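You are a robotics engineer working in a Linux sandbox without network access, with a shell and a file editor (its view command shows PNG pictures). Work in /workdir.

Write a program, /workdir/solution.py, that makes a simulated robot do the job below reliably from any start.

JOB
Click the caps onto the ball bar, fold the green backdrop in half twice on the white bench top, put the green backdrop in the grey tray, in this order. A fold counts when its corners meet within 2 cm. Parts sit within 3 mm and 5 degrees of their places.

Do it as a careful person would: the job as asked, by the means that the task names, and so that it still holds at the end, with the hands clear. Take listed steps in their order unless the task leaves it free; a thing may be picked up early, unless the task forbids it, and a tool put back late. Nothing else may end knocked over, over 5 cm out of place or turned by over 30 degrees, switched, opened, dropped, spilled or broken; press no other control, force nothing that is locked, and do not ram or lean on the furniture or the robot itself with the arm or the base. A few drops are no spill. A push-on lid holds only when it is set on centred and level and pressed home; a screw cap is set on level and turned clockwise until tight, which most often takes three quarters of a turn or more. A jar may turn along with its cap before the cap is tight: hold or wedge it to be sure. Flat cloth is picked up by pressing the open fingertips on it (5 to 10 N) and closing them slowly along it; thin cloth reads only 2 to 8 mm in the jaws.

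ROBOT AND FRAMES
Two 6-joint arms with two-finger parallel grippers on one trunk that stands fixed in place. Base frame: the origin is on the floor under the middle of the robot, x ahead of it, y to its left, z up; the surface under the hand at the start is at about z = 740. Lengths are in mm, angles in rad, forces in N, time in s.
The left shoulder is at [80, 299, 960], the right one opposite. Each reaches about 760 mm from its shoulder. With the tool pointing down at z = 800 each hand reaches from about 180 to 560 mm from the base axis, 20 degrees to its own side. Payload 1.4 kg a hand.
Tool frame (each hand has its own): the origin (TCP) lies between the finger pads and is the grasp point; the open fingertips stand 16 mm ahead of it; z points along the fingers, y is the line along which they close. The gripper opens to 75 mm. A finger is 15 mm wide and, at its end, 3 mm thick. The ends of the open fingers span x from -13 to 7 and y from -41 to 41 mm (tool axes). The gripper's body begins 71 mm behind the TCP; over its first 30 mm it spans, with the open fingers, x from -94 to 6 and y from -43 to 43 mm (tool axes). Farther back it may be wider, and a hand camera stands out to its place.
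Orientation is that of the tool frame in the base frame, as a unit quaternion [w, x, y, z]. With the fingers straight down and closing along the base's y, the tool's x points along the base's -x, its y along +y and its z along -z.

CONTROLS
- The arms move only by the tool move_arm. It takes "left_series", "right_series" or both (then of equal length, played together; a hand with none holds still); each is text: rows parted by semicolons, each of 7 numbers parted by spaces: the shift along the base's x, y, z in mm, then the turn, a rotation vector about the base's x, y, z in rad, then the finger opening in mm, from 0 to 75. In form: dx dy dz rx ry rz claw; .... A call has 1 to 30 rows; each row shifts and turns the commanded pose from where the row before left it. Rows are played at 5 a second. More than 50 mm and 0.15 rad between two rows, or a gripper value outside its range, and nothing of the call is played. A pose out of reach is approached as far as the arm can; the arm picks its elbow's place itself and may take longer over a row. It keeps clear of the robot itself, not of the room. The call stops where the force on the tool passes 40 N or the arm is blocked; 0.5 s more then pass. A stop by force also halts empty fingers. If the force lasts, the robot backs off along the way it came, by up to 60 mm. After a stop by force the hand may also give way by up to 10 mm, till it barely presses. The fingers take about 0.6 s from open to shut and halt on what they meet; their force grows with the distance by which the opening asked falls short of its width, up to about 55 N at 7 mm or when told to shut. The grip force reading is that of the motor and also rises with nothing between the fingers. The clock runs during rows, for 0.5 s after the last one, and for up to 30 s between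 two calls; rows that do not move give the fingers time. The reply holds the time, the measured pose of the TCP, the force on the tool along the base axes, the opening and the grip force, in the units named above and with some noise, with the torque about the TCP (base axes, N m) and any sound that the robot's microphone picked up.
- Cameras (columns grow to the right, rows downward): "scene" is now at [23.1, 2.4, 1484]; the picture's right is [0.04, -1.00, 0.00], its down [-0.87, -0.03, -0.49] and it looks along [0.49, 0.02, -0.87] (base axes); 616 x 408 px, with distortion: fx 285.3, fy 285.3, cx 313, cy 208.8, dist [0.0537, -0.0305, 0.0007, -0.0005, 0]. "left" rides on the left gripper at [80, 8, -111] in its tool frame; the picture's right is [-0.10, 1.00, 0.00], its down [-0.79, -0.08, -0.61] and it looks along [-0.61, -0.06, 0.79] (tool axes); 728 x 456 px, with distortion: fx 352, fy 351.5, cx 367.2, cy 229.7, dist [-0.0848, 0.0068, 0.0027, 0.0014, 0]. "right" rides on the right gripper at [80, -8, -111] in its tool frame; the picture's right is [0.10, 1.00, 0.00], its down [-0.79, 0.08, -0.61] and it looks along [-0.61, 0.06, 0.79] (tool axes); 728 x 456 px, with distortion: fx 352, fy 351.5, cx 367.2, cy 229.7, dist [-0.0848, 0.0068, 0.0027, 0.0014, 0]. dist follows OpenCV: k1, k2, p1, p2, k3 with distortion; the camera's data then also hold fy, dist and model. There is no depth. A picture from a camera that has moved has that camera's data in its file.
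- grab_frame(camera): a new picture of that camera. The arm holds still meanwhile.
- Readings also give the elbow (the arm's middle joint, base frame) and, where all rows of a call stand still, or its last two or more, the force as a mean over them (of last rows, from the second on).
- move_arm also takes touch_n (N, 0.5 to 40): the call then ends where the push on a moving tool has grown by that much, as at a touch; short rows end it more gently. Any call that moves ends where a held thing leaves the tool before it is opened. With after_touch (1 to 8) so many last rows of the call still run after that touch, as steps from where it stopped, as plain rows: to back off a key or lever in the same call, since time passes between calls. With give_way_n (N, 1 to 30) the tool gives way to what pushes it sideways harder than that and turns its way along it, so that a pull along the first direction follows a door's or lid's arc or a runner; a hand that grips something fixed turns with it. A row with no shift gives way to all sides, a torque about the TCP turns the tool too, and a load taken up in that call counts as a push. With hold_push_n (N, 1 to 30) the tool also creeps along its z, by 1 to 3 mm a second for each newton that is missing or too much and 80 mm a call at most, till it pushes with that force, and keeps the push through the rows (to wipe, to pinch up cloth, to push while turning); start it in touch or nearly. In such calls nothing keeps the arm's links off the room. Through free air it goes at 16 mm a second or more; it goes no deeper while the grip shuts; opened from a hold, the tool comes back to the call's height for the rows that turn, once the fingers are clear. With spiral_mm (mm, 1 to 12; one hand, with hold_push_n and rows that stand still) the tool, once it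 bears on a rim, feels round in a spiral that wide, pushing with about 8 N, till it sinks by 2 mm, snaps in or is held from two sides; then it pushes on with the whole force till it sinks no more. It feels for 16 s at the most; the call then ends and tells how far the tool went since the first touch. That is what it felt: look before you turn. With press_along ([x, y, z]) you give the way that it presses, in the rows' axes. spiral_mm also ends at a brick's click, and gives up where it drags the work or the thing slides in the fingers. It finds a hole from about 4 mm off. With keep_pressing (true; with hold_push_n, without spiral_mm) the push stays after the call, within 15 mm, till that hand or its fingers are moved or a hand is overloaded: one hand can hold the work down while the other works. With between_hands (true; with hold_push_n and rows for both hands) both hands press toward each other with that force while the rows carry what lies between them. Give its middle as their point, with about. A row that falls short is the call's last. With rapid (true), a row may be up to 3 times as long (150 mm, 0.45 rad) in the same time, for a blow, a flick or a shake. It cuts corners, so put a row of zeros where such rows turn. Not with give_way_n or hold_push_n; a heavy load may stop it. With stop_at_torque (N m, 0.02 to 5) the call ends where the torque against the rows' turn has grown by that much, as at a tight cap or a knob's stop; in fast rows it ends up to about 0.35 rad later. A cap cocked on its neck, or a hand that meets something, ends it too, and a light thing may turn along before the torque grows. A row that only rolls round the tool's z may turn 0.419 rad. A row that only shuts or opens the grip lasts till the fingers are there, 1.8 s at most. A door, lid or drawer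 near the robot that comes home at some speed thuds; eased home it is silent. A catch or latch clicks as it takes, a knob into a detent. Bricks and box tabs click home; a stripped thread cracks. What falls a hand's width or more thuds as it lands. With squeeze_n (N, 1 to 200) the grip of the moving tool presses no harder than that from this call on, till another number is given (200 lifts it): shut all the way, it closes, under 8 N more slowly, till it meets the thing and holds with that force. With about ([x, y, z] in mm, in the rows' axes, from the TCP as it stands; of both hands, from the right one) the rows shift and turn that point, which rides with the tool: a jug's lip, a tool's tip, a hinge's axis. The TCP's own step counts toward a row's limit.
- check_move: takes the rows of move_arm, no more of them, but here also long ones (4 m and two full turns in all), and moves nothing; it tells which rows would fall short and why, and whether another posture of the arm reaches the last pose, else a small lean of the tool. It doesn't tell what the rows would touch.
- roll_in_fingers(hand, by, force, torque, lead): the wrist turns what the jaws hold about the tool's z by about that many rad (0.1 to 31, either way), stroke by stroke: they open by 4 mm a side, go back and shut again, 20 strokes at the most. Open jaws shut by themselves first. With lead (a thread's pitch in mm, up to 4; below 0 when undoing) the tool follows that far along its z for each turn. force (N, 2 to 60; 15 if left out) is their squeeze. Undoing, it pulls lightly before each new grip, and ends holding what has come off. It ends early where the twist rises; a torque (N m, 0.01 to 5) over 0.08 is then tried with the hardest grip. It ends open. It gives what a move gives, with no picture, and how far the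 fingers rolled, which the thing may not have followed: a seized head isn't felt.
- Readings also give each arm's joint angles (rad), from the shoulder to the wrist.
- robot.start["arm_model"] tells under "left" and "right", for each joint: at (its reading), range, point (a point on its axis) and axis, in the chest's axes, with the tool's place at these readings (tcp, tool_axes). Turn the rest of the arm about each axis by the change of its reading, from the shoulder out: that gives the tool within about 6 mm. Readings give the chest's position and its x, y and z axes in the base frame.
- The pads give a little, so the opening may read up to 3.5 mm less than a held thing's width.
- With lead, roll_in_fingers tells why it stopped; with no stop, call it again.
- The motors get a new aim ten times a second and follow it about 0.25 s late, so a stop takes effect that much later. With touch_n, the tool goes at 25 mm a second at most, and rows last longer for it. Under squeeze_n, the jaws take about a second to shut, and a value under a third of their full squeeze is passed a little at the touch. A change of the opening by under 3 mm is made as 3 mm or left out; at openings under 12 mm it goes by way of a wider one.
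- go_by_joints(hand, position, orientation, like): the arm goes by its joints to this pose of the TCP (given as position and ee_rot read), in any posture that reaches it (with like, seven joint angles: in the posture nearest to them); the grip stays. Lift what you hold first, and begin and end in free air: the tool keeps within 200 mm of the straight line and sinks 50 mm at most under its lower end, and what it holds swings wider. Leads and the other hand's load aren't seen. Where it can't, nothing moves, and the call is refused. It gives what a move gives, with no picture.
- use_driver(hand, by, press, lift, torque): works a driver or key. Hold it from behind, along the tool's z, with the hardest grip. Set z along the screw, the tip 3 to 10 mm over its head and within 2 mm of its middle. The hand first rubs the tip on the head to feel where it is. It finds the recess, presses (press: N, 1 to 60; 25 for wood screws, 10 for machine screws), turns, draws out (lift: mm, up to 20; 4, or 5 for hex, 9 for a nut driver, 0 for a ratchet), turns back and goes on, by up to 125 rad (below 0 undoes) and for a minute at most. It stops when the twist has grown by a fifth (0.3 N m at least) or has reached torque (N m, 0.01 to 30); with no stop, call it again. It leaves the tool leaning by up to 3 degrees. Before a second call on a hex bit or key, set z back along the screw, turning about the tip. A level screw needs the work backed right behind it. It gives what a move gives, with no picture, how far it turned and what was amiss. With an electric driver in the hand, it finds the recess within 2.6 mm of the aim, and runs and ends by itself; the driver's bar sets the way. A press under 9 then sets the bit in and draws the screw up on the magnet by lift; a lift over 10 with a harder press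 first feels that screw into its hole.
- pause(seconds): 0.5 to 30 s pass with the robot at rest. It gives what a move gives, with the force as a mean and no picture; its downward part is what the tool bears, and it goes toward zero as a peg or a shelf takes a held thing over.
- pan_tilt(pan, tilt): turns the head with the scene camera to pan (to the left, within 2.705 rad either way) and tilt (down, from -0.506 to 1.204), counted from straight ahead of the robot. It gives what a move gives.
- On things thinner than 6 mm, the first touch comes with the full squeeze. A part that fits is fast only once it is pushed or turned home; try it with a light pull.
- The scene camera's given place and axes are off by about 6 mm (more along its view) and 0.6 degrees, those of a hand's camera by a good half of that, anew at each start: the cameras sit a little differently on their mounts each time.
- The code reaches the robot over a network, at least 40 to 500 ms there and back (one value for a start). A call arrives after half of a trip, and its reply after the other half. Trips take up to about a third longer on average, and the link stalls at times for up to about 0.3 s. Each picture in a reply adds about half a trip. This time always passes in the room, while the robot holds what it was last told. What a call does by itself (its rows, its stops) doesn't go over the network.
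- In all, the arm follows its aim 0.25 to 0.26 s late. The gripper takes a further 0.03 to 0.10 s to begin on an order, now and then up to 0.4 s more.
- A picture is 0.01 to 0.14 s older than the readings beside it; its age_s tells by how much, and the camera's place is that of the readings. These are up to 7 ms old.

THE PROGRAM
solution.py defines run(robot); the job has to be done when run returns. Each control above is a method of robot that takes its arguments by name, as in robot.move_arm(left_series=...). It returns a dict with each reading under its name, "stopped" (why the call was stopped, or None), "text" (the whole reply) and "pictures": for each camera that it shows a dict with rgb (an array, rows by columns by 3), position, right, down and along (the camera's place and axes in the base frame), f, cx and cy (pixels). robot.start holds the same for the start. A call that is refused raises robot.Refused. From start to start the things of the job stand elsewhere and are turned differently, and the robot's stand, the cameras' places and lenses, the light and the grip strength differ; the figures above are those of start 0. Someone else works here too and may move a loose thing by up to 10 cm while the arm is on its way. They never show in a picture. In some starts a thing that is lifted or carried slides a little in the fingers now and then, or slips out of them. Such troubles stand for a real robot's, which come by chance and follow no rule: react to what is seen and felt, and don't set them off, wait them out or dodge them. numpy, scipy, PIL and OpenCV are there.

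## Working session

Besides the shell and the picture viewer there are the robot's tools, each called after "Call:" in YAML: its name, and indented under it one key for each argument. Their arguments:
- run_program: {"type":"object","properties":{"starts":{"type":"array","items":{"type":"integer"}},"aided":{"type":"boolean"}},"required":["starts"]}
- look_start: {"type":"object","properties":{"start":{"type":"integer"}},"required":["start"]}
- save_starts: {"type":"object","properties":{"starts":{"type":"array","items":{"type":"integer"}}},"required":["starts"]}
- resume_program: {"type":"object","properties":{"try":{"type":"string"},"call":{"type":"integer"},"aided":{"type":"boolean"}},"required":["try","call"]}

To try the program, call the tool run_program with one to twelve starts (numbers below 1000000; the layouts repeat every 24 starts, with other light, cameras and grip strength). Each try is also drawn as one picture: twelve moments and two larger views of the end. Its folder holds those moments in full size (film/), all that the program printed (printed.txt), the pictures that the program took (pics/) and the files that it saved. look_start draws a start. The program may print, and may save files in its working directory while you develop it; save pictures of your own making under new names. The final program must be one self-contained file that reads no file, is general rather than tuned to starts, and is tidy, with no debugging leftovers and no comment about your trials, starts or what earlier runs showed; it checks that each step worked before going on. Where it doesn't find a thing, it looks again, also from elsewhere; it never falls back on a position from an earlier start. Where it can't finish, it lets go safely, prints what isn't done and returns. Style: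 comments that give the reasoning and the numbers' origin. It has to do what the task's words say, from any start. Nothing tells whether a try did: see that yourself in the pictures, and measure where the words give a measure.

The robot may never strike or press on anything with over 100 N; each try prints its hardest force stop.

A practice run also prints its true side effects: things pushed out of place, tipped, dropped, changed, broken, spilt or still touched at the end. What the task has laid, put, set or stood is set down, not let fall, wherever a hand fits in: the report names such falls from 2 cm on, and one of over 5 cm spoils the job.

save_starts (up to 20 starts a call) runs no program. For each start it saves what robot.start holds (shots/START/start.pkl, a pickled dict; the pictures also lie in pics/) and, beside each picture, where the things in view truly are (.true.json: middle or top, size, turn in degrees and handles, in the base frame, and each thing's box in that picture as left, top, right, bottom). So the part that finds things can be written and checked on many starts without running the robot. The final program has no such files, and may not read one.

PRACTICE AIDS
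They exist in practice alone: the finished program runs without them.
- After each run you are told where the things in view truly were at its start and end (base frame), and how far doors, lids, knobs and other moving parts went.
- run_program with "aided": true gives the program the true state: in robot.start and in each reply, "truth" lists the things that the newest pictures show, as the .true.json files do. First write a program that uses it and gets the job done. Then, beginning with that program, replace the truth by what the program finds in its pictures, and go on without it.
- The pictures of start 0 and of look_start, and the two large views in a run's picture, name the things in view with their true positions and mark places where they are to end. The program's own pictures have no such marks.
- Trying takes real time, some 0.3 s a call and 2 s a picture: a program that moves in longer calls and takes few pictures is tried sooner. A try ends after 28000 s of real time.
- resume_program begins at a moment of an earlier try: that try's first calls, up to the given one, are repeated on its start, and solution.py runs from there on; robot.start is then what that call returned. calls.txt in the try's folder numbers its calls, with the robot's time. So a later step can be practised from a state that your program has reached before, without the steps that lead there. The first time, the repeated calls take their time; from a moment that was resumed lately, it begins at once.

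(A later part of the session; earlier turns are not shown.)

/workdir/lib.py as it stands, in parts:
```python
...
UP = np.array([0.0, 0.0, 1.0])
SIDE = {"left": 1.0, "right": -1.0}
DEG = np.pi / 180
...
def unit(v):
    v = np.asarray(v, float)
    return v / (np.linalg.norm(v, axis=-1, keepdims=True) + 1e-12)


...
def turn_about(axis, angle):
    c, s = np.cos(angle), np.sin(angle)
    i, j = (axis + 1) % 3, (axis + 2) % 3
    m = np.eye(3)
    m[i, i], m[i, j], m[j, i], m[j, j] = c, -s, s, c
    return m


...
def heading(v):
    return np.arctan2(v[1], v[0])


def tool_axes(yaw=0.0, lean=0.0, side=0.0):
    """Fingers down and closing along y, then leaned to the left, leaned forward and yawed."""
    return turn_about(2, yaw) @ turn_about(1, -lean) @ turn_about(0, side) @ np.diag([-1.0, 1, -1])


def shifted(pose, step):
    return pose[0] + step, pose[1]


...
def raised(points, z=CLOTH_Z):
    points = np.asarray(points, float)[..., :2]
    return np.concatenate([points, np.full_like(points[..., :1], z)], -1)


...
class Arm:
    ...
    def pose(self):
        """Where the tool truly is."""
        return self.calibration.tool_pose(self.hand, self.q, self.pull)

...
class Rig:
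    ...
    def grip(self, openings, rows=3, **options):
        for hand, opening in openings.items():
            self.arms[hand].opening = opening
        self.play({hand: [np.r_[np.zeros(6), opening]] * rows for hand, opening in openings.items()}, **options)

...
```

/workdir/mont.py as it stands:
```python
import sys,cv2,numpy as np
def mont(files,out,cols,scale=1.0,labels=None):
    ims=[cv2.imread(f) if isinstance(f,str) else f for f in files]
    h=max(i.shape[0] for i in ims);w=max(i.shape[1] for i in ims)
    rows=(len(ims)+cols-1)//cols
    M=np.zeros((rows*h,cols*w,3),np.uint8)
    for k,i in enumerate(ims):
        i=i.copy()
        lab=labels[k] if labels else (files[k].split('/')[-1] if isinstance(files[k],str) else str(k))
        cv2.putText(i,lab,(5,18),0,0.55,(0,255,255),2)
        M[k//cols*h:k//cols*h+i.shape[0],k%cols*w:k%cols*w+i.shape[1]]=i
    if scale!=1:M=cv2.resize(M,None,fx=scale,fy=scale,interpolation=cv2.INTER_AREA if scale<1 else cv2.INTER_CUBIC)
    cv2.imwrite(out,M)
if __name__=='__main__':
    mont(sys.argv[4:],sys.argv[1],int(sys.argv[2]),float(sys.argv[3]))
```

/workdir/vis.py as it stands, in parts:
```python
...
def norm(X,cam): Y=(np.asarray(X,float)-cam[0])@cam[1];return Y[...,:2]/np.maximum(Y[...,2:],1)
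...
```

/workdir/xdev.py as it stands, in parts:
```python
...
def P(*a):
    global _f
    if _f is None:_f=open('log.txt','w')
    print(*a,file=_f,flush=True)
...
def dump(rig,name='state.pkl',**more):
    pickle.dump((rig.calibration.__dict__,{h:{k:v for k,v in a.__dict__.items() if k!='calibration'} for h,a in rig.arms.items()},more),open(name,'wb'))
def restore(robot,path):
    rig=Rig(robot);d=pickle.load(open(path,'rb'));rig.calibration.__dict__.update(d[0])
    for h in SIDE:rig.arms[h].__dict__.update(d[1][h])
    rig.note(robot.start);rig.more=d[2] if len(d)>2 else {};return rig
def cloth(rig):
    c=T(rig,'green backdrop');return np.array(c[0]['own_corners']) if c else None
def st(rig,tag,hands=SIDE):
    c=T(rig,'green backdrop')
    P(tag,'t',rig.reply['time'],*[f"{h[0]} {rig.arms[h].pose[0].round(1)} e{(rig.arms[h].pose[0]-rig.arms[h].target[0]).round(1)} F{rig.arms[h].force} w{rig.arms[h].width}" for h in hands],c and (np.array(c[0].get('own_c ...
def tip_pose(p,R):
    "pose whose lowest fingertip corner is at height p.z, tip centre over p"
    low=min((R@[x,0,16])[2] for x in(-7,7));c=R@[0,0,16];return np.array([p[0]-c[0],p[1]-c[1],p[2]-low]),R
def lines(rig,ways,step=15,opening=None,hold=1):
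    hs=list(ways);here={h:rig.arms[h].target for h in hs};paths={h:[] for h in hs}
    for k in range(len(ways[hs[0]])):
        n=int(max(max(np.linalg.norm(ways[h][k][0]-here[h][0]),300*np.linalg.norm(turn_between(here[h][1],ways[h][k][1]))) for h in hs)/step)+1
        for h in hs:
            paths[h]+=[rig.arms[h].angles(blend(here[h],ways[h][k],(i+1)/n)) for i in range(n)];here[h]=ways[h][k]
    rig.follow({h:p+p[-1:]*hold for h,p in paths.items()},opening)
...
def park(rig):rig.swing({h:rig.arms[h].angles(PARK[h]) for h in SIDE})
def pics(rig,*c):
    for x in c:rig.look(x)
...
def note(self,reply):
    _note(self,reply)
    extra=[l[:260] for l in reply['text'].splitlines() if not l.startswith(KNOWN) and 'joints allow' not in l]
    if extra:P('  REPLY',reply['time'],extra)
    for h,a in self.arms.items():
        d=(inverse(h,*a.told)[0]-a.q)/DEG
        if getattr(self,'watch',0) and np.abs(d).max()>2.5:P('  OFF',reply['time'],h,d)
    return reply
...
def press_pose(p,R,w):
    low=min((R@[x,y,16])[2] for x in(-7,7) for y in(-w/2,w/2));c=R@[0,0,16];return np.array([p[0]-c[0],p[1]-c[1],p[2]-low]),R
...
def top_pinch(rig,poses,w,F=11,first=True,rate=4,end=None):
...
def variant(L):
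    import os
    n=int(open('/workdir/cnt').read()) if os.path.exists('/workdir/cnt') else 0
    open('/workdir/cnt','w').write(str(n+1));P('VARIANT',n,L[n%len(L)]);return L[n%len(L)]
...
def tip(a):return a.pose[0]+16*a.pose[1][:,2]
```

```bash
cd /workdir; cat xdev.py x19.py x20.py; cat build.py sn.sh
```

```text
#DEV helpers appended to experiments
import pickle,sys,time
np.set_printoptions(precision=2,suppress=True,linewidth=190)
_f=None
def P(*a):
    global _f
    if _f is None:_f=open('log.txt','w')
    print(*a,file=_f,flush=True)
def T(rig,name): return [t for t in rig.reply.get('truth',[]) if t['name']==name]
def view_pose(cal,hand,target,axes,dist,off=20):
    """tool pose with target at distance dist on the ray `off` degrees from tool z"""
    m=cal.mount[hand][0];ray=np.array([-np.sin(off*DEG),-0.05*SIDE[hand],np.cos(off*DEG)])
    return np.asarray(target,float)-axes@(m+dist*ray),axes
def quick_cal(rig,hands=('left','right')):
    cal=rig.calibration
    for h in SIDE: cal.mount[h]=fit_mount(View(h,rig.robot.start['pictures'][h]))[0]
    bar=np.array(T(rig,'ball bar')[0]['centre']);cal.set_landmark('bar',[bar[0],bar[1],0],[.5,.5,.003])
    park=PARK
    for h in hands:
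        o='left' if h=='right' else 'right'
        rig.swing({o:rig.arms[o].angles(park[o])})
        az=heading(bar-arm_root(h))
        L=[(0,10,0,330),(50,0,20,300),(-50,0,-20,300),(0,22,0,290),(30,20,-15,260),(-30,20,15,260),(60,15,25,270),(-60,15,-25,270),(0,0,0,250)] if h=='left' else [(0,35,0,420),(-30,30,20,400),(20,40,-10,380),(-50,20,35,400),(0,50,0,360)]
        for y,l,s,d in L:
            pose=view_pose(cal,h,bar,tool_axes(az+y*DEG,l*DEG,s*DEG),d)
            q,sp=cal.motor_angles(h,pose)
            if sp<10 or pose[0][2]<850 or (q<JOINT_LOW+.1).any() or (q>JOINT_HIGH-.1).any():P('skip',h,y,l,s,sp,pose[0]);continue
            rig.swing({h:q});v=rig.look(h);ok=cal.see_bar(v);P(h,ok,np.array(getattr(v,'bar_fit',0)),cal.x[cal.INDEX[h][:6]]/DEG)
    rig.swing({h:rig.arms[h].angles(park[h]) for h in SIDE})
def dump(rig,name='state.pkl',**more):
    pickle.dump((rig.calibration.__dict__,{h:{k:v for k,v in a.__dict__.items() if k!='calibration'} for h,a in rig.arms.items()},more),open(name,'wb'))
def restore(robot,path):
    rig=Rig(robot);d=pickle.load(open(path,'rb'));rig.calibration.__dict__.update(d[0])
    for h in SIDE:rig.arms[h].__dict__.update(d[1][h])
    rig.note(robot.start);rig.more=d[2] if len(d)>2 else {};return rig
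def cloth(rig):
    c=T(rig,'green backdrop');return np.array(c[0]['own_corners']) if c else None
def st(rig,tag,hands=SIDE):
    c=T(rig,'green backdrop')
    P(tag,'t',rig.reply['time'],*[f"{h[0]} {rig.arms[h].pose[0].round(1)} e{(rig.arms[h].pose[0]-rig.arms[h].target[0]).round(1)} F{rig.arms[h].force} w{rig.arms[h].width}" for h in hands],c and (np.array(c[0].get('own_corners')).astype(int).tolist(),c[0].get('top_z'),c[0].get('lies_open')))
def tip_pose(p,R):
    "pose whose lowest fingertip corner is at height p.z, tip centre over p"
    low=min((R@[x,0,16])[2] for x in(-7,7));c=R@[0,0,16];return np.array([p[0]-c[0],p[1]-c[1],p[2]-low]),R
def lines(rig,ways,step=15,opening=None,hold=1):
    hs=list(ways);here={h:rig.arms[h].target for h in hs};paths={h:[] for h in hs}
    for k in range(len(ways[hs[0]])):
        n=int(max(max(np.linalg.norm(ways[h][k][0]-here[h][0]),300*np.linalg.norm(turn_between(here[h][1],ways[h][k][1]))) for h in hs)/step)+1
        for h in hs:
            paths[h]+=[rig.arms[h].angles(blend(here[h],ways[h][k],(i+1)/n)) for i in range(n)];here[h]=ways[h][k]
    rig.follow({h:p+p[-1:]*hold for h,p in paths.items()},opening)
def pinch(rig,poses,w,F=9):
    rig.swing({h:rig.arms[h].angles(shifted(p,60*UP)) for h,p in poses.items()},opening=w)
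    lines(rig,{h:[shifted(p,12*UP)] for h,p in poses.items()})
    lines(rig,{h:[shifted(p,5*UP)] for h,p in poses.items()},step=4)
    for h in poses:rig.settle(h,shifted(poses[h],5*UP),within=1.2)
    lines(rig,{h:[p] for h,p in poses.items()},step=3)
    rows={}
    for h in poses:
        a=rig.arms[h];e=a.give(-F*UP)
        rows[h]=[a.step_to(a.goal,w,e*t) for t in(.5,1,1)]
    rig.play(rows);st(rig,'press',poses)
    rig.play({h:[np.r_[np.zeros(6),x] for x in list(np.arange(w-4,11,-4))+[0,0,0]] for h in poses})
    for h in poses:rig.arms[h].opening=0
    st(rig,'shut',poses)
PARK={'left':(np.array([330,440,1000.]),tool_axes(25*DEG,15*DEG)),'right':(np.array([330,-440,1000.]),tool_axes(-25*DEG,15*DEG))}
def park(rig):rig.swing({h:rig.arms[h].angles(PARK[h]) for h in SIDE})
def pics(rig,*c):
    for x in c:rig.look(x)
_note=Rig.note
KNOWN=('time','left_','right_','chest','head pan','truth')
def note(self,reply):
    _note(self,reply)
    extra=[l[:260] for l in reply['text'].splitlines() if not l.startswith(KNOWN) and 'joints allow' not in l]
    if extra:P('  REPLY',reply['time'],extra)
    for h,a in self.arms.items():
        d=(inverse(h,*a.told)[0]-a.q)/DEG
        if getattr(self,'watch',0) and np.abs(d).max()>2.5:P('  OFF',reply['time'],h,d)
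    return reply
Rig.note=note
def cloth_cal(rig):
    cal=rig.calibration;C=cloth(rig);cal.set_landmark('cloth',C[:,:2]+[1,-1],3.0);mid=C.mean(0)
    v=rig.look('scene');P('scene',cal.see_bar(v),cal.see_cloth(v),getattr(v,'cloth_fit',0))
    for h in SIDE:
        s=SIDE[h];n=C[0 if s>0 else 1];f=C[3 if s>0 else 2]
        for tgt,y,l,sd,d in[(mid,0,10,0,330),(mid,-90*s,20,0,330),((n+f)/2,-90*s,0,0,300),(n,-90*s,0,0,220),(n,-20*s,0,0,220),(f,0,30,0,220),(mid,-45*s,25,0,300)]:
            pose=view_pose(cal,h,tgt,turn_about(1,-(l if abs(y)==90 else 0)*DEG)@tool_axes(y*DEG,(0 if abs(y)==90 else l)*DEG,sd*DEG),d,off=15)
            q,sp=cal.motor_angles(h,pose)
            if sp<10 or pose[0][2]<820 or (q<JOINT_LOW+.1).any() or (q>JOINT_HIGH-.1).any() or (pose[0]+pose[1]@[87,0,-120])[0]<195:P('skip',h,y,l,sp,pose[0]);continue
            rig.swing({h:q});v=rig.look(h);pre=v.pose;k=cal.see_cloth(v);ok=cal.see_bar(v)
            P(h,y,l,k,np.array(getattr(v,'cloth_fit',0)),ok,np.array(getattr(v,'bar_fit',0)),'moved',v.pose[0]-pre[0],turn_between(pre[1],v.pose[1])/DEG,cal.x[cal.INDEX[h][:6]]/DEG)
        rig.swing({h:rig.arms[h].angles(PARK[h])})
    P(cal.cloth-C[:,:2],cal.bar)
def press_pose(p,R,w):
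    low=min((R@[x,y,16])[2] for x in(-7,7) for y in(-w/2,w/2));c=R@[0,0,16];return np.array([p[0]-c[0],p[1]-c[1],p[2]-low]),R
def pinch1(rig,poses,w,F=7,rate=4,first=True):
    if first:rig.swing({h:rig.arms[h].angles(shifted(p,50*UP)) for h,p in poses.items()},opening=w)
    lines(rig,{h:[shifted(p,14*UP)] for h,p in poses.items()},opening=w)
    lines(rig,{h:[shifted(p,7*UP)] for h,p in poses.items()},step=4)
    for h in poses:rig.settle(h,shifted(poses[h],7*UP),within=1.0)
    lines(rig,{h:[shifted(p,-2*UP)] for h,p in poses.items()},step=3)
    rows={};out={}
    for h in poses:
        a=rig.arms[h];e=a.give(-F*UP)
        rows[h]=[a.step_to(a.goal,w,e*t) for t in(.5,1,1)]
    rig.play(rows)
    for h in poses:a=rig.arms[h];out[h]=[a.pose[0]-poses[h][0],turn_between(poses[h][1],a.pose[1])/DEG,a.force[2]]
    ws=list(np.arange(w-rate,11,-rate))
    try:rig.play({h:[np.r_[0,0,.05*(-1)**i,0,0,0,x] for i,x in enumerate(ws+ws[-1:]*(len(ws)%2))] for h in poses})
    except Stopped as e:P('STOP',e)
    pics(rig,*poses)
    try:rig.grip({h:0 for h in poses},rows=1)
    except Stopped as e:P('STOP2',e)
    for h in poses:a=rig.arms[h];a.opening=0;out[h]+=[a.pose[0]-poses[h][0],a.width]
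    return out

def pinch2(rig,poses,w,F=6,first=True):
    if first:rig.swing({h:rig.arms[h].angles(shifted(p,50*UP)) for h,p in poses.items()},opening=w)
    lines(rig,{h:[shifted(p,16*UP),shifted(p,12*UP),shifted(p,9*UP)] for h,p in poses.items()},opening=w)
    for h in poses:rig.settle(h,shifted(poses[h],9*UP),within=1.8,tries=2)
    rows={}
    for h in poses:
        a=rig.arms[h];rows[h]=[a.step_to(a.angles(shifted(poses[h],z*UP)),w) for z in(6,3,0)];e=a.give(-F*UP)
        rows[h]+=[a.step_to(a.goal,w,e*t) for t in(.5,1,1)]
    rig.play(rows);st(rig,'press',poses)
    for h in poses:
        a=rig.arms[h];dz=a.pose[0][2]-poses[h][0][2];a.goal=a.angles(shifted(poses[h],dz*UP));e=a.give(-F*UP)
        ws=list(np.arange(w-4,0,-4))+[0,0,0]
        rows[h]=[a.rows_to(a.goal+a.lead+e*(1+.01*(-1)**i),x) for i,x in enumerate(ws)]
    try:rig.play(rows)
    except Stopped as e:P('STOP',e);rig.grip({h:0 for h in poses},rows=1)
    st(rig,'shut',poses)
def edge_pinch(rig,h,edge,d,R,bite=22,gap=9,F=8,tilt=2,sweep=1,first=True,pic=False,rate=3.5):
    a=rig.arms[h];w=bite+gap;R=turn(tilt*DEG*np.cross(d,UP))@R
    pose=press_pose(raised(edge+(bite-w/2)*d,740),R,w)
    if first:rig.swing({h:a.angles(shifted(pose,50*UP))},opening=w)
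    lines(rig,{h:[shifted(pose,16*UP),shifted(pose,12*UP),shifted(pose,9*UP)]},opening=w)
    rig.settle(h,shifted(pose,9*UP),within=1.2,tries=3)
    rows=[a.step_to(a.angles(shifted(pose,z*UP)),w) for z in(6,3,0)];e=a.give(-F*UP)
    rig.play({h:rows+[a.step_to(a.goal,w,e*t) for t in(.5,1,1)]})
    out=[a.pose[0]-pose[0],turn_between(pose[1],a.pose[1])@np.cross(d,UP)/DEG,a.force[2]]
    if pic:rig.look(h)
    pose=shifted(pose,(a.pose[0][2]-pose[0][2])*UP)
    ws=list(np.arange(w-rate,11,-rate))
    rows=[a.step_to(a.angles(shifted(pose,(sweep+.01)*d*(w-x+2*rate)/2)),x,e) for x in ws]
    try:rig.play({h:rows})
    except Stopped as x:out+=['S']
    if pic:rig.look(h)
    try:rig.grip({h:0},rows=1)
    except Stopped as x:out+=['S2']
    out+=[(a.pose[0]-pose[0])@d,'w',a.width]
    return out,shifted(pose,d*sweep*w/2)
def unpinch(rig,poses,outs,w,F=4,rate=4,sweep=1):
    rows={}
    for h,p in poses.items():
        a=rig.arms[h];rows[h]=[a.step_to(a.angles(p),0)];e=a.give(-F*UP);rows[h]+=[a.step_to(a.goal,0,e)]*1
    rig.play(rows);st(rig,'touch',poses)
    for h,p in poses.items():
        a=rig.arms[h];e=a.give(-F*UP)
        rows[h]=[a.step_to(a.angles(shifted(p,(sweep+.01)*outs[h]*min(x+rate,w)/2)),x,e) for x in list(np.arange(8,w,rate))+[w]]
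    rig.play(rows)
def top_pinch(rig,poses,w,F=11,first=True,rate=4,end=None):
    if first:rig.swing({h:rig.arms[h].angles(shifted(p,50*UP)) for h,p in poses.items()},opening=w)
    lines(rig,{h:[shifted(p,16*UP),shifted(p,12*UP),shifted(p,9*UP)] for h,p in poses.items()},opening=w)
    for h in poses:rig.settle(h,shifted(poses[h],9*UP),within=1.2,tries=3)
    rows={}
    for h in poses:
        a=rig.arms[h];rows[h]=[a.step_to(a.angles(shifted(poses[h],z*UP)),w) for z in(6,3,0)];e=a.give(-F*UP)
        rows[h]+=[a.step_to(a.goal,w,e*t) for t in(.5,1,1)]
    rig.play(rows);st(rig,'press',poses)
    cmd={h:inverse(h,*rig.arms[h].told)[0] for h in poses}
    for x in list(np.linspace(w,15,int(round((w-15)/8))+1)[1:])+[0]:
        try:rig.play({h:[np.r_[np.zeros(6),x]] for h in poses})
        except Stopped:rig.play({h:[rig.arms[h].rows_to(cmd[h],x)] for h in poses})
    for h in poses:rig.arms[h].opening=0
    st(rig,'shut',poses);P([rig.reply[h+'_finger_force'] for h in poses])
def variant(L):
    import os
    n=int(open('/workdir/cnt').read()) if os.path.exists('/workdir/cnt') else 0
    open('/workdir/cnt','w').write(str(n+1));P('VARIANT',n,L[n%len(L)]);return L[n%len(L)]
def tipat(p,R):
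    low=min((R@[x,y,16])[2] for x in(-7,7) for y in(-4,4));c=R@[0,0,16];return np.array([p[0]-c[0],p[1]-c[1],p[2]-low]),R
def RR(lean,side,yaw=0):return turn_about(2,yaw)@turn_about(0,side*DEG)@turn_about(1,-lean*DEG)@np.diag([-1.,1,-1])
def tip(a):return a.pose[0]+16*a.pose[1][:,2]
def run(robot):
    rig=restore(robot,'/workdir/runs/017_start0/state.pkl');cal=rig.calibration
    C=cloth(rig);w=40;L=308
    u=unit(C[2]+C[3]-C[0]-C[1]);u[2]=0;v=np.cross(UP,u);yaw=heading(u)
    def R(h,lean,yaw=0):return turn_about(1,-lean*DEG)@tool_axes(yaw-SIDE[h]*np.pi/2)
    g={h:raised(C[0 if h=='left' else 1]+(L/2+9)*u-SIDE[h]*v*14) for h in SIDE}
    top_pinch(rig,{h:press_pose(g[h],R(h,0,yaw),w) for h in SIDE},w)
    span=np.linalg.norm(rig.arms['left'].pose[0]-rig.arms['right'].pose[0])-2;y0=62;x0=358
    def at(x,z,lean):return {h:tip_pose(np.array([x,y0+SIDE[h]*span/2,741+z]),R(h,lean)) for h in SIDE}
    def go(*W,step=20):lines(rig,{h:[w[h] for w in W] for h in SIDE},step=step)
    lines(rig,{h:[shifted(rig.arms[h].target,30*UP)] for h in SIDE})
    go(at(x0+L/2,L/2,15),at(x0+L/2+10,L/2+12,15));st(rig,'hang')
    go(at(x0+L/2-30,L/2-30,15),at(x0+25,25,25))
    go(at(x0,8,35),step=10);st(rig,'down')
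    rig.grip({h:30 for h in SIDE},rows=1)
    lines(rig,{h:[shifted(rig.arms[h].target,np.array([-25,0,25.])),shifted(rig.arms[h].target,np.array([-25,0,90.]))] for h in SIDE})
    park(rig);rig.note(robot.pause(seconds=.5));st(rig,'end');dump(rig);pics(rig,'scene')
def run(robot):
    w,F,m,end=variant([(75,24,14,0),(75,24,14,4.5),(60,24,7,4),(68,24,7,0),(75,12,7,0),(52,24,7,0)]);nl=45
    rig=restore(robot,'/workdir/runs/039_start0/state.pkl');cal=rig.calibration
    C=cloth(rig);r=rig.arms['right'];l=rig.arms['left'];v=unit(C[0]+C[3]-C[1]-C[2]);v[2]=0;u=np.cross(v,UP);yaw=heading(u)
    gf=raised(C.mean(0)-(m-3)*u,742);gn=raised(C.mean(0)-134*u,742)
    poses={'left':press_pose(gf,RR(5,0,yaw),w),'right':press_pose(gn,RR(nl,0,yaw),w)}
    rig.swing({h:rig.arms[h].angles(shifted(p,np.array([0,100*SIDE[h],50]))) for h,p in poses.items()},opening=w)
    lines(rig,{h:[shifted(p,np.array([0,0,40]))] for h,p in poses.items()},step=25)
    top_pinch(rig,poses,w,F,first=False,end={'left':end,'right':0});dump(rig,'held.pkl');pics(rig,'left')
    gf=tip(l);gn=tip(r);L=193-w/2+4
    def at(y,z,ls,rs,ll=5,rl=nl):return {'left':tipat(np.array([gf[0],y,741+z]),RR(ll,ls)),'right':tipat(np.array([gn[0]+1,y,741+z]),RR(rl,rs))}
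    def go(*W,step=15):lines(rig,{h:[w[h] for w in W] for h in SIDE},step=step)
    def ln(t):rig.note(robot.pause(seconds=1));C=cloth(rig);P(t,np.linalg.norm(C-tip(l),axis=1).round(),np.linalg.norm(C-tip(r),axis=1).round(),C[:,2].min())
    y=gf[1];yh=205
    go(at(y,30,0,0),at(y,L+25,-30,15),step=12);ln('hang');pics(rig,'left')
    go(at(yh,L+25,-30,15),step=10);ln('hang2')
    go(at(yh-10,L+8,-30,15),at(yh-100,L-22,-30,15),step=10)
    go(at(yh-100-L+50,28,-25,20),at(yh-100-L+25,8,-25,20))
    rig.grip({h:25 for h in SIDE},rows=1)
    lines(rig,{h:[shifted(rig.arms[h].target,np.array([0,-25,10.])),shifted(rig.arms[h].target,np.array([0,-25,60.]))] for h in SIDE});st(rig,'up',[]);pics(rig,'left')
    C=cloth(rig)[:,:2];P('WORST',np.linalg.norm(C-C[:,None],axis=2).max().round())
import glob,sys,re
final='final' in sys.argv
s=''.join(open(f).read() for f in sorted(glob.glob('/workdir/src/[a-y]_*.py')))
if final:
    s=re.sub(r'(?ms)^[ ]*#DEV\{\n.*?#DEV\}\n','',s)
    s=''.join(l for l in s.splitlines(True) if '#DEV' not in l)
    open('/workdir/solution.py','w').write(s)
else:
    open('/workdir/lib.py','w').write(s)
    ex=[a for a in sys.argv[1:] if a.endswith('.py')]
    if ex or 'dev' in sys.argv: open('/workdir/solution.py','w').write(s+''.join('\n\n'+open(e).read() for e in ex))
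#!/bin/bash
# sn.sh N cols scale pattern: logs + montage of the newest N runs
ds=$(ls -d runs/* | tail -$1); for d in $ds; do echo $d; grep -v "'taken'" $d/log.txt | cut -c1-${W:-240}; done
python3 mont.py v/a.png ${2:-4} ${3:-0.5} $(for d in $ds; do ls $d/pics/*.png | grep -v /000_ | grep -E "${4:-.}" | tail -${K:-100}; done)
```

```bash
cd /workdir; ls runs | tail -5; ls runs/047_start0 runs/047_start0/film runs/047_start0/pics; cat runs/047_start0/log.txt | cut -c1-300; cat mont.py
```

```text
043_start0
044_start0
045_start0
046_start0
047_start0
runs/047_start0:
calls.txt
film
film.png
log.txt
pics
printed.txt
solution.py
state.pkl

runs/047_start0/film:
00_89s.png
01_97s.png
02_97s.png
03_102s.png
04_111s.png
05_119s.png
06_119s.png
07_127s.png
08_137s.png
09_138s.png
10_138s.png
11_138s.png

runs/047_start0/pics:
101_scene.json
101_scene.png
press t 105.9 l [436.  219.1 756. ] e[-5.   0.5 -2. ] F[ 1.9 -1.4 14.3] w39.8 r [ 456.5 -132.9  759.9] e[-2.4 -0.3  1.6] F[ 2.1  0.6 15.8] w40.1 ([[278, 225, 741], [296, -154, 741], [604, -137, 741], [582, 241, 742]], 752.0, 0.98)
shut t 119.4 l [441.6 220.4 755.4] e[ 0.6  1.8 -2.6] F[ 1.2 -1.4 15.2] w2.0 r [ 455.7 -131.   760. ] e[-3.1  1.5  1.8] F[-1.2 -0.5 16.2] w5.1 ([[295, 231, 741], [313, -158, 741], [588, -143, 741], [569, 242, 742]], 762.0, 0.92)
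[55.0, 7.6]
hang t 123.6 l [518.5 234.1 925.1] e[ 0.2 -1.1  0.6] F[-7.4  1.5 -2.4] w2.0 r [ 518.6 -107.3  925.8] e[1.2 3.6 2.3] F[-9.3 -4.2 -3.1] w2.0 ([[534, 257, 755], [542, -126, 756], [548, -127, 785], [533, 249, 784]], 920.0, 0.18)
down t 128.7 l [341.8 241.1 757.5] e[-7.   3.8 -5. ] F[1.2 0.9 4.7] w2.0 r [ 344.6 -117.4  759.5] e[-5.  -4.1 -3.2] F[1.  0.  3.6] w2.0 ([[453, 257, 741], [459, -130, 741], [485, -129, 743], [479, 255, 746]], 754.0, 0.47)
end t 138.1 l [330.4 439.9 999.4] e[-0.2 -0.1 -2. ] F[-4.9 -3.8 -4.5] w29.9 r [ 331.1 -439.2  997.9] e[ 0.4  0.4 -1.2] F[ 1.6  0.9 -4.3] w29.9 ([[453, 257, 741], [459, -130, 741], [486, -129, 743], [479, 255, 746]], 746.0, 0.47)
import sys,cv2,numpy as np
def mont(files,out,cols,scale=1.0,labels=None):
    ims=[cv2.imread(f) if isinstance(f,str) else f for f in files]
    h=max(i.shape[0] for i in ims);w=max(i.shape[1] for i in ims)
    rows=(len(ims)+cols-1)//cols
    M=np.zeros((rows*h,cols*w,3),np.uint8)
    for k,i in enumerate(ims):
        i=i.copy()
        lab=labels[k] if labels else (files[k].split('/')[-1] if isinstance(files[k],str) else str(k))
        cv2.putText(i,lab,(5,18),0,0.55,(0,255,255),2)
        M[k//cols*h:k//cols*h+i.shape[0],k%cols*w:k%cols*w+i.shape[1]]=i
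    if scale!=1:M=cv2.resize(M,None,fx=scale,fy=scale,interpolation=cv2.INTER_AREA if scale<1 else cv2.INTER_CUBIC)
    cv2.imwrite(out,M)
if __name__=='__main__':
    mont(sys.argv[4:],sys.argv[1],int(sys.argv[2]),float(sys.argv[3]))
```

View /workdir/runs/047_start0/film.png

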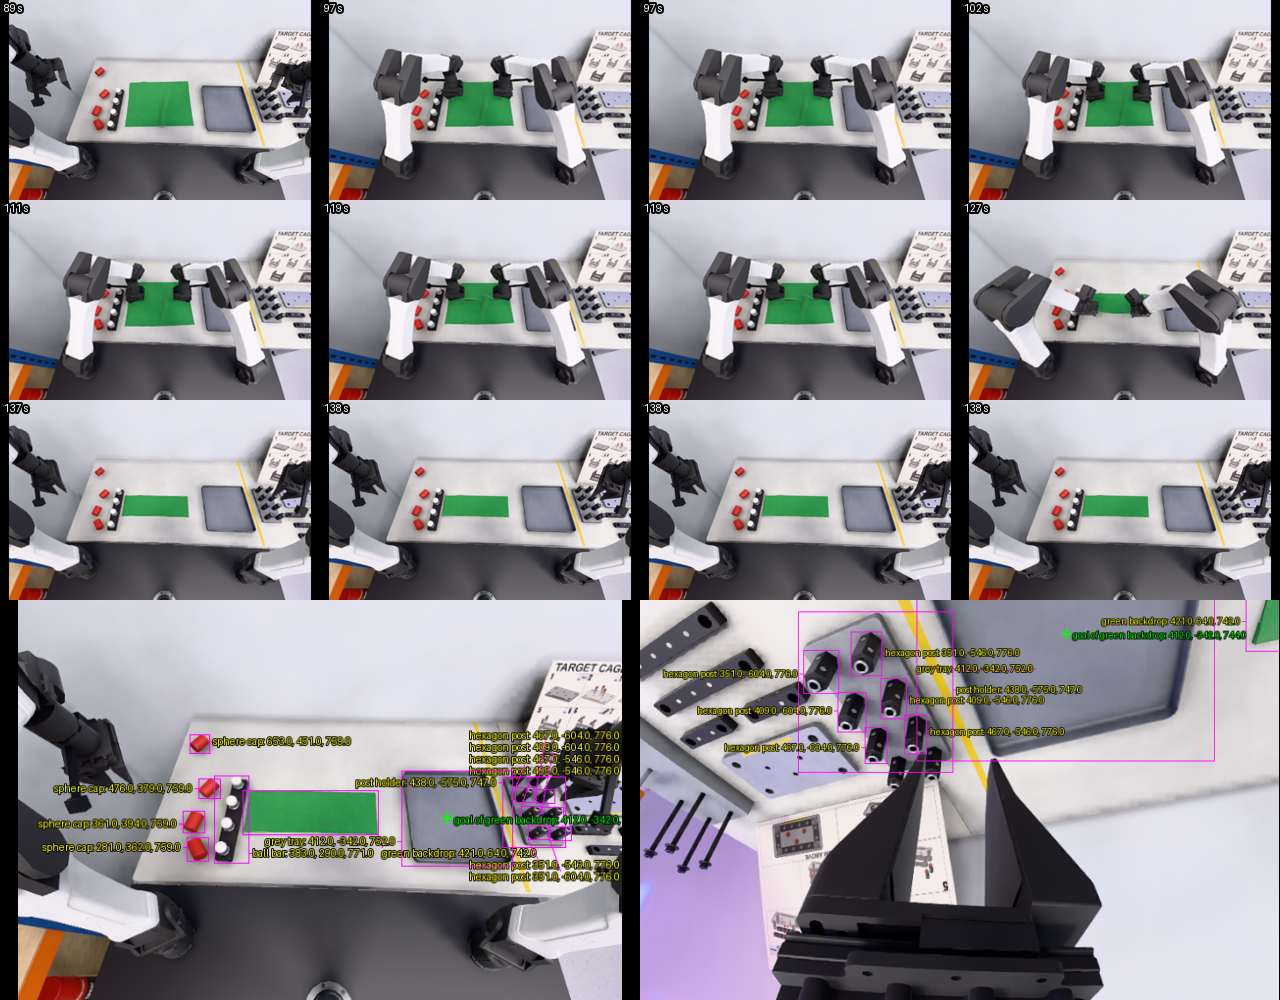

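```bash
cd /workdir; for r in 039 041 046; do echo $r; grep -v taken runs/${r}_start0/log.txt | cut -c1-330; ls runs/${r}_start0/pics | grep png; done
```

```text
039
press t 105.9 l [428.4 219.8 755.6] e[-3.7  1.3 -2.5] F[ 2.2 -1.8 15.9] w39.8 r [ 447.2 -131.   760.2] e[-2.7  2.   1.9] F[ 0.4 -0.9 15.9] w40.1 ([[278, 225, 741], [296, -154, 741], [604, -137, 741], [582, 241, 742]], 752.0, 0.98)
shut t 113.8 l [431.8 218.5 755.5] e[-0.3  0.1 -2.6] F[-0.4 -0.1 15.7] w3.1 r [ 446.2 -131.1  759.7] e[-3.7  1.9  1.5] F[ 0.1 -0.6 17.1] w2.7 ([[296, 231, 741], [313, -157, 741], [589, -143, 741], [571, 242, 742]], 759.0, 0.93)
hang t 118.0 l [523.1 232.4 918.5] e[ 0.8 -1.9  1.1] F[-7.9  1.7 -1.4] w2.7 r [ 522.  -106.4  918. ] e[0.5 3.6 1.6] F[-9.5 -4.5 -2.7] w2.7 ([[530, 251, 760], [513, -121, 760], [557, -129, 765], [541, 250, 764]], 913.0, 0.18)
down t 122.9 l [346.2 240.4 758.7] e[-6.6  4.  -3.8] F[1.8 1.4 5. ] w2.7 r [ 350.7 -116.3  760.5] e[-2.9 -3.8 -2.2] F[2.7 0.  3.1] w2.7 ([[495, 258, 741], [503, -130, 741], [504, -129, 742], [495, 255, 743]], 754.0, 0.5)
end t 132.5 l [330.  440.6 999.4] e[-0.5  0.6 -2.1] F[-4.9 -4.3 -4.2] w29.6 r [ 332.2 -439.2  998.1] e[ 1.5  0.4 -1. ] F[ 2.1  0.8 -1.9] w29.6 ([[495, 258, 741], [503, -130, 741], [504, -129, 742], [496, 255, 743]], 746.0, 0.5)
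085_left.png
086_right.png
101_scene.png
041
VARIANT 0 (60, 17, 45)
press t 146.7 l [482.1  63.5 756.7] e[-2.5 -0.7 -3.2] F[ 5.9 -1.3 20.3] w59.5 r [345.4  58.5 758. ] e[-3.6 -3.3 -1.5] F[-2.9  0.5 22.3] w59.5 ([[495, 258, 741], [503, -130, 741], [505, -128, 742], [496, 255, 743]], 746.0, 0.5)
shut t 151.7 l [481.5  62.7 756.4] e[-3.1 -1.5 -3.5] F[-3.3  2.5 20.3] w3.7 r [348.7  58.1 757.2] e[-0.4 -3.7 -2.2] F[-1.8  1.7 21. ] w3.1 ([[501, 227, 741], [498, -108, 741], [501, -102, 742], [501, 225, 743]], 770.0, 0.43)
hang t 159.0 l [479.4 215.6 943.7] e[-2.4  3.5 -7.2] F[-9.5 -1.5 -4.1] w3.7 r [355.8 195.5 947.1] e[ 3.7 -5.5 -4.1] F[ -2.5 -10.7  -3.7] w3.1 ([[503, 214, 761], [487, 212, 746], [510, 189, 768], [501, 218, 765]], 952.0, 0.06)
[170. 184. 165. 166.] [222. 225. 221. 218.]
comb t 162.5 l [474.6 114.5 902.7] e[-6.8  0.6 -1. ] F[-1.1  0.8  1.9] w3.7 r [349.9  99.6 892.7] e[ 1.5 -3.  -9.1] F[ 4.2  8.9 -0.5] w3.1 ([[514, 148, 741], [503, 160, 741], [522, 125, 741], [512, 148, 744]], 911.0, 0.1)
down t 166.4 l [477.8 -29.4 771.3] e[-5.   0.4  3.2] F[-9.9  7.   3.1] w3.7 r [348.9 -40.9 766. ] e[-0.5 -1.1 -0.5] F[0.8 1.8 5. ] w3.1 ([[499, 127, 742], [485, 138, 741], [511, 107, 741], [497, 127, 746]], 776.0, 0.24)
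up t 169.4 ([[498, 129, 743], [484, 140, 741], [510, 109, 741], [495, 129, 746]], 763.0, 0.26)
end t 176.5 ([[498, 129, 743], [484, 140, 741], [510, 109, 741], [495, 129, 746]], 763.0, 0.26)
103_scene.png
119_right.png
121_right.png
124_right.png
127_left.png
132_scene.png
046
VARIANT 0 (70, 15, 14)
press l d[-4.8  1.9 -1.5] tilt-0.1 F19 w69.7 g0.1 r d[-4.4 -1.4  0.4] tilt-0.9 F20 w69.7 g0.0 dy [0. 0. 0. 0.] dx [0. 0. 0. 0.]
62 l d[-4.8  0.6 -1.8] tilt-0.5 F19 w62.6 g0.2 r d[-2.8 -1.3  0.7] tilt-0.9 F20 w59.8 g1.8 dy [-7.  3.  4. -7.] dx [ 5. -1. -2.  4.]
54 l d[-4.8  0.6 -1.8] tilt-0.5 F19 w53.0 g2.6 r d[-2.5 -1.6  0.9] tilt-0.9 F20 w52.4 g1.9 dy [-10.   5.   6. -10.] dx [ 4. -4. -5.  3.]
46 l d[-5.1  0.2 -1.8] tilt-0.5 F18 w46.2 g1.5 r d[-2.2 -1.5  0.4] tilt-0.9 F19 w45.9 g1.7 dy [-14.  10.  10. -14.] dx [ 5. -3. -4.  4.]
38 l d[-5.1  0.2 -1.8] tilt-0.5 F19 w36.7 g1.5 r d[-1.5 -1.1  0.9] tilt-0.9 F19 w36.7 g1.5 dy [-20.  14.  15. -19.] dx [ 7. -1. -2.  6.]
30 l d[-4.7  0.  -0.9] tilt-0.6 F18 w29.6 g0.0 r d[-1.2 -1.1  0.4] tilt-0.9 F19 w29.6 g0.1 dy [-24.  19.  20. -24.] dx [ 7. -2. -3.  6.]
22 l d[-5.1  0.3 -0.9] tilt-0.5 F18 w20.7 g5.6 r d[-0.9 -1.4  0.5] tilt-0.9 F18 w22.4 g2.5 dy [-27.  20.  21. -27.] dx [ 5. -5. -5.  4.]
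14 l d[-5.1  0.3 -0.9] tilt-0.5 F19 w15.3 g8.9 r d[-0.7 -0.9  0.7] tilt-0.8 F19 w13.6 g3.3 dy [-27.  21.  23. -27.] dx [ 1. -8. -7.  0.]
0 l d[-5.1  2.6 -1.2] tilt0.2 F19 w3.7 g55.3 r d[-0.3  0.4  1.1] tilt-0.5 F18 w4.1 g14.1 dy [-28.  21.  23. -28.] dx [ 1. -8. -7.  1.]
8 l d[-7.4  3.3  2.6] tilt-0.3 F-1 w3.7 g54.3 r d[0.8 2.2 8.3] tilt-1.0 F2 w4.1 g13.6 dy [-28.  21.  23. -28.] dx [ 1. -8. -7.  1.]
40 l d[-8.   3.6 30.5] tilt0.0 F-4 w3.7 g55.4 r d[ 1.   3.3 32.9] tilt-1.2 F-4 w4.1 g13.0 dy [-35.  26.  29. -35.] dx [  4. -11. -10.   3.]
hang [170. 181. 164. 166.] [216. 217. 216. 212.] 741.0
103_scene.png
119_left.png
121_left.png
123_left.png
126_left.png
128_left.png
130_left.png
133_left.png
136_left.png
```

```bash
cd /workdir; python3 - <<'E'
import cv2,mont
fs=['runs/046_start0/pics/%s_left.png'%n for n in ('123','126','128','130','133','136')]
ims=[cv2.imread(f)[60:330,220:520] for f in fs]
mont.mont(ims,'v/a.png',3,1.6)
E
```

```text
(no output)
```

View /workdir/v/a.png

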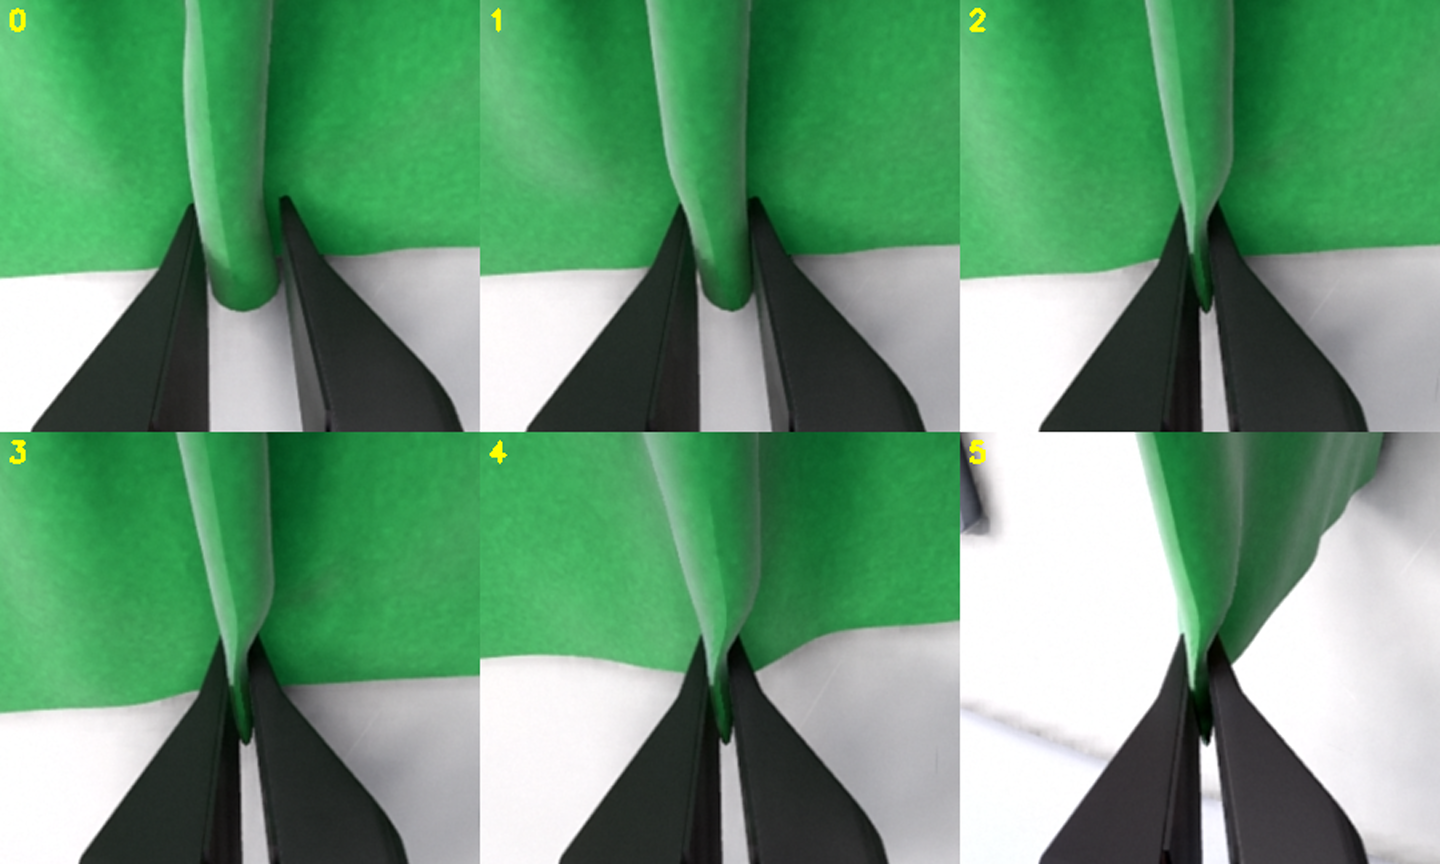

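```bash
cd /workdir; cat > x22.py <<'E'
def run(robot):
    off=variant([4,2,6])
    rig=restore(robot,'/workdir/runs/017_start0/state.pkl');cal=rig.calibration
    C=cloth(rig);w=40;L=308
    u=unit(C[2]+C[3]-C[0]-C[1]);u[2]=0;v=np.cross(UP,u);yaw=heading(u)
    def R(h,lean,yaw=0):return turn_about(1,-lean*DEG)@tool_axes(yaw-SIDE[h]*np.pi/2)
    g={h:raised(C[0 if h=='left' else 1]+(L/2+off)*u-SIDE[h]*v*14) for h in SIDE}
    top_pinch(rig,{h:press_pose(g[h],R(h,0,yaw),w) for h in SIDE},w)
    span=np.linalg.norm(rig.arms['left'].pose[0]-rig.arms['right'].pose[0])-2;y0=62;x0=352
    def at(x,z,lean):return {h:tip_pose(np.array([x,y0+SIDE[h]*span/2,741+z]),R(h,lean)) for h in SIDE}
    def go(*W,step=20):lines(rig,{h:[w[h] for w in W] for h in SIDE},step=step)
    lines(rig,{h:[shifted(rig.arms[h].target,30*UP)] for h in SIDE})
    go(at(x0+L/2,L/2,20),at(x0+L/2+30,L/2+20,22));rig.note(robot.pause(seconds=1));st(rig,'hang')
    C=cloth(rig);P(*[np.linalg.norm(C-tip(rig.arms[h]),axis=1).round() for h in SIDE])
    go(at(x0+L/2+20,L/2,22),at(x0+L/2-55,L/2-45,22),step=10);st(rig,'ramp')
    go(at(x0+25,28,25))
    go(at(x0,8,35),step=10);st(rig,'down')
    rig.grip({h:30 for h in SIDE},rows=1)
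    lines(rig,{h:[shifted(rig.arms[h].target,np.array([-25,0,25.])),shifted(rig.arms[h].target,np.array([-25,0,90.]))] for h in SIDE})
    park(rig);rig.note(robot.pause(seconds=.5));st(rig,'end');dump(rig);pics(rig,'scene')
E
rm -f cnt; python3 build.py xdev.py x22.py
```

```text
(no output)
```

Call:
resume_program:
  try: "017_start0"
  call: 55
  aided: true

```text
start 0: the program ran to its end; ended at 138 s after 24 calls; force stops 0; side effects: none; picture: runs/048_start0/film.png
truly, at the start (base frame, mm): sphere cap middle [653.0, 451.0, 759.0], turned -31.0 degrees; sphere cap middle [361.0, 394.0, 759.0], turned 169.0 degrees; sphere cap middle [281.0, 362.0, 759.0], turned -144.0 degrees; sphere cap middle [476.0, 379.0, 759.0], turned 149.0 degrees; green backdrop middle [440.0, 44.0, 741.0], its own corners [[278.0, 225.0, 741.0], [296.0, -154.0, 741.0], [604.0, -137.0, 741.0], [582.0, 241.0, 742.0]], 98% lying open; white bench top top [498.0, -295.0, 740.0], turned -90.0 degrees; tray top [412.0, -342.0, 744.0], turned -90.0 degrees; ball bar middle [383.0, 290.0, 771.0], turned -90.0 degrees; grey tray middle [412.0, -342.0, 752.0], turned -90.0 degrees
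truly, at the end (base frame, mm): sphere cap middle [653.0, 451.0, 759.0], turned -31.0 degrees; sphere cap middle [361.0, 394.0, 759.0], turned 169.0 degrees; sphere cap middle [281.0, 362.0, 759.0], turned -144.0 degrees; sphere cap middle [476.0, 379.0, 759.0], turned 149.0 degrees; green backdrop middle [418.0, 63.0, 741.0], its own corners [[485.0, 259.0, 741.0], [493.0, -130.0, 741.0], [494.0, -128.0, 743.0], [485.0, 255.0, 743.0]], 51% lying open; white bench top top [498.0, -295.0, 740.0], turned -90.0 degrees; tray top [412.0, -342.0, 744.0], turned -90.0 degrees; hexagon post middle [351.0, -546.0, 776.0], turned -90.0 degrees; hexagon post middle [409.0, -546.0, 776.0], turned -90.0 degrees; hexagon post middle [351.0, -604.0, 776.0], turned -90.0 degrees; hexagon post middle [467.0, -546.0, 776.0], turned -90.0 degrees; grey tray middle [412.0, -342.0, 752.0], turned -90.0 degrees; ball bar middle [383.0, 290.0, 771.0], turned -90.0 degrees; hexagon post middle [409.0, -604.0, 776.0], turned -90.0 degrees; post holder middle [438.0, -575.0, 747.0], turned -90.0 degrees; hexagon post middle [467.0, -604.0, 776.0], turned -90.0 degrees
```

Call:
resume_program:
  try: "017_start0"
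  call: 55
  aided: true

```text
start 0: the program ran to its end; ended at 138 s after 24 calls; force stops 0; side effects: none; picture: runs/049_start0/film.png
truly, at the start (base frame, mm): sphere cap middle [653.0, 451.0, 759.0], turned -31.0 degrees; sphere cap middle [361.0, 394.0, 759.0], turned 169.0 degrees; sphere cap middle [281.0, 362.0, 759.0], turned -144.0 degrees; sphere cap middle [476.0, 379.0, 759.0], turned 149.0 degrees; green backdrop middle [440.0, 44.0, 741.0], its own corners [[278.0, 225.0, 741.0], [296.0, -154.0, 741.0], [604.0, -137.0, 741.0], [582.0, 241.0, 742.0]], 98% lying open; white bench top top [498.0, -295.0, 740.0], turned -90.0 degrees; tray top [412.0, -342.0, 744.0], turned -90.0 degrees; ball bar middle [383.0, 290.0, 771.0], turned -90.0 degrees; grey tray middle [412.0, -342.0, 752.0], turned -90.0 degrees
truly, at the end (base frame, mm): sphere cap middle [653.0, 451.0, 759.0], turned -31.0 degrees; sphere cap middle [361.0, 394.0, 759.0], turned 169.0 degrees; sphere cap middle [281.0, 362.0, 759.0], turned -144.0 degrees; sphere cap middle [476.0, 379.0, 759.0], turned 149.0 degrees; green backdrop middle [418.0, 64.0, 741.0], its own corners [[486.0, 259.0, 741.0], [492.0, -130.0, 741.0], [494.0, -128.0, 742.0], [485.0, 256.0, 743.0]], 51% lying open; white bench top top [498.0, -295.0, 740.0], turned -90.0 degrees; tray top [412.0, -342.0, 744.0], turned -90.0 degrees; hexagon post middle [351.0, -546.0, 776.0], turned -90.0 degrees; hexagon post middle [409.0, -546.0, 776.0], turned -90.0 degrees; hexagon post middle [351.0, -604.0, 776.0], turned -90.0 degrees; hexagon post middle [467.0, -546.0, 776.0], turned -90.0 degrees; grey tray middle [412.0, -342.0, 752.0], turned -90.0 degrees; ball bar middle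 [383.0, 290.0, 771.0], turned -90.0 degrees; hexagon post middle [409.0, -604.0, 776.0], turned -90.0 degrees; post holder middle [438.0, -575.0, 747.0], turned -90.0 degrees; hexagon post middle [467.0, -604.0, 776.0], turned -90.0 degrees
```

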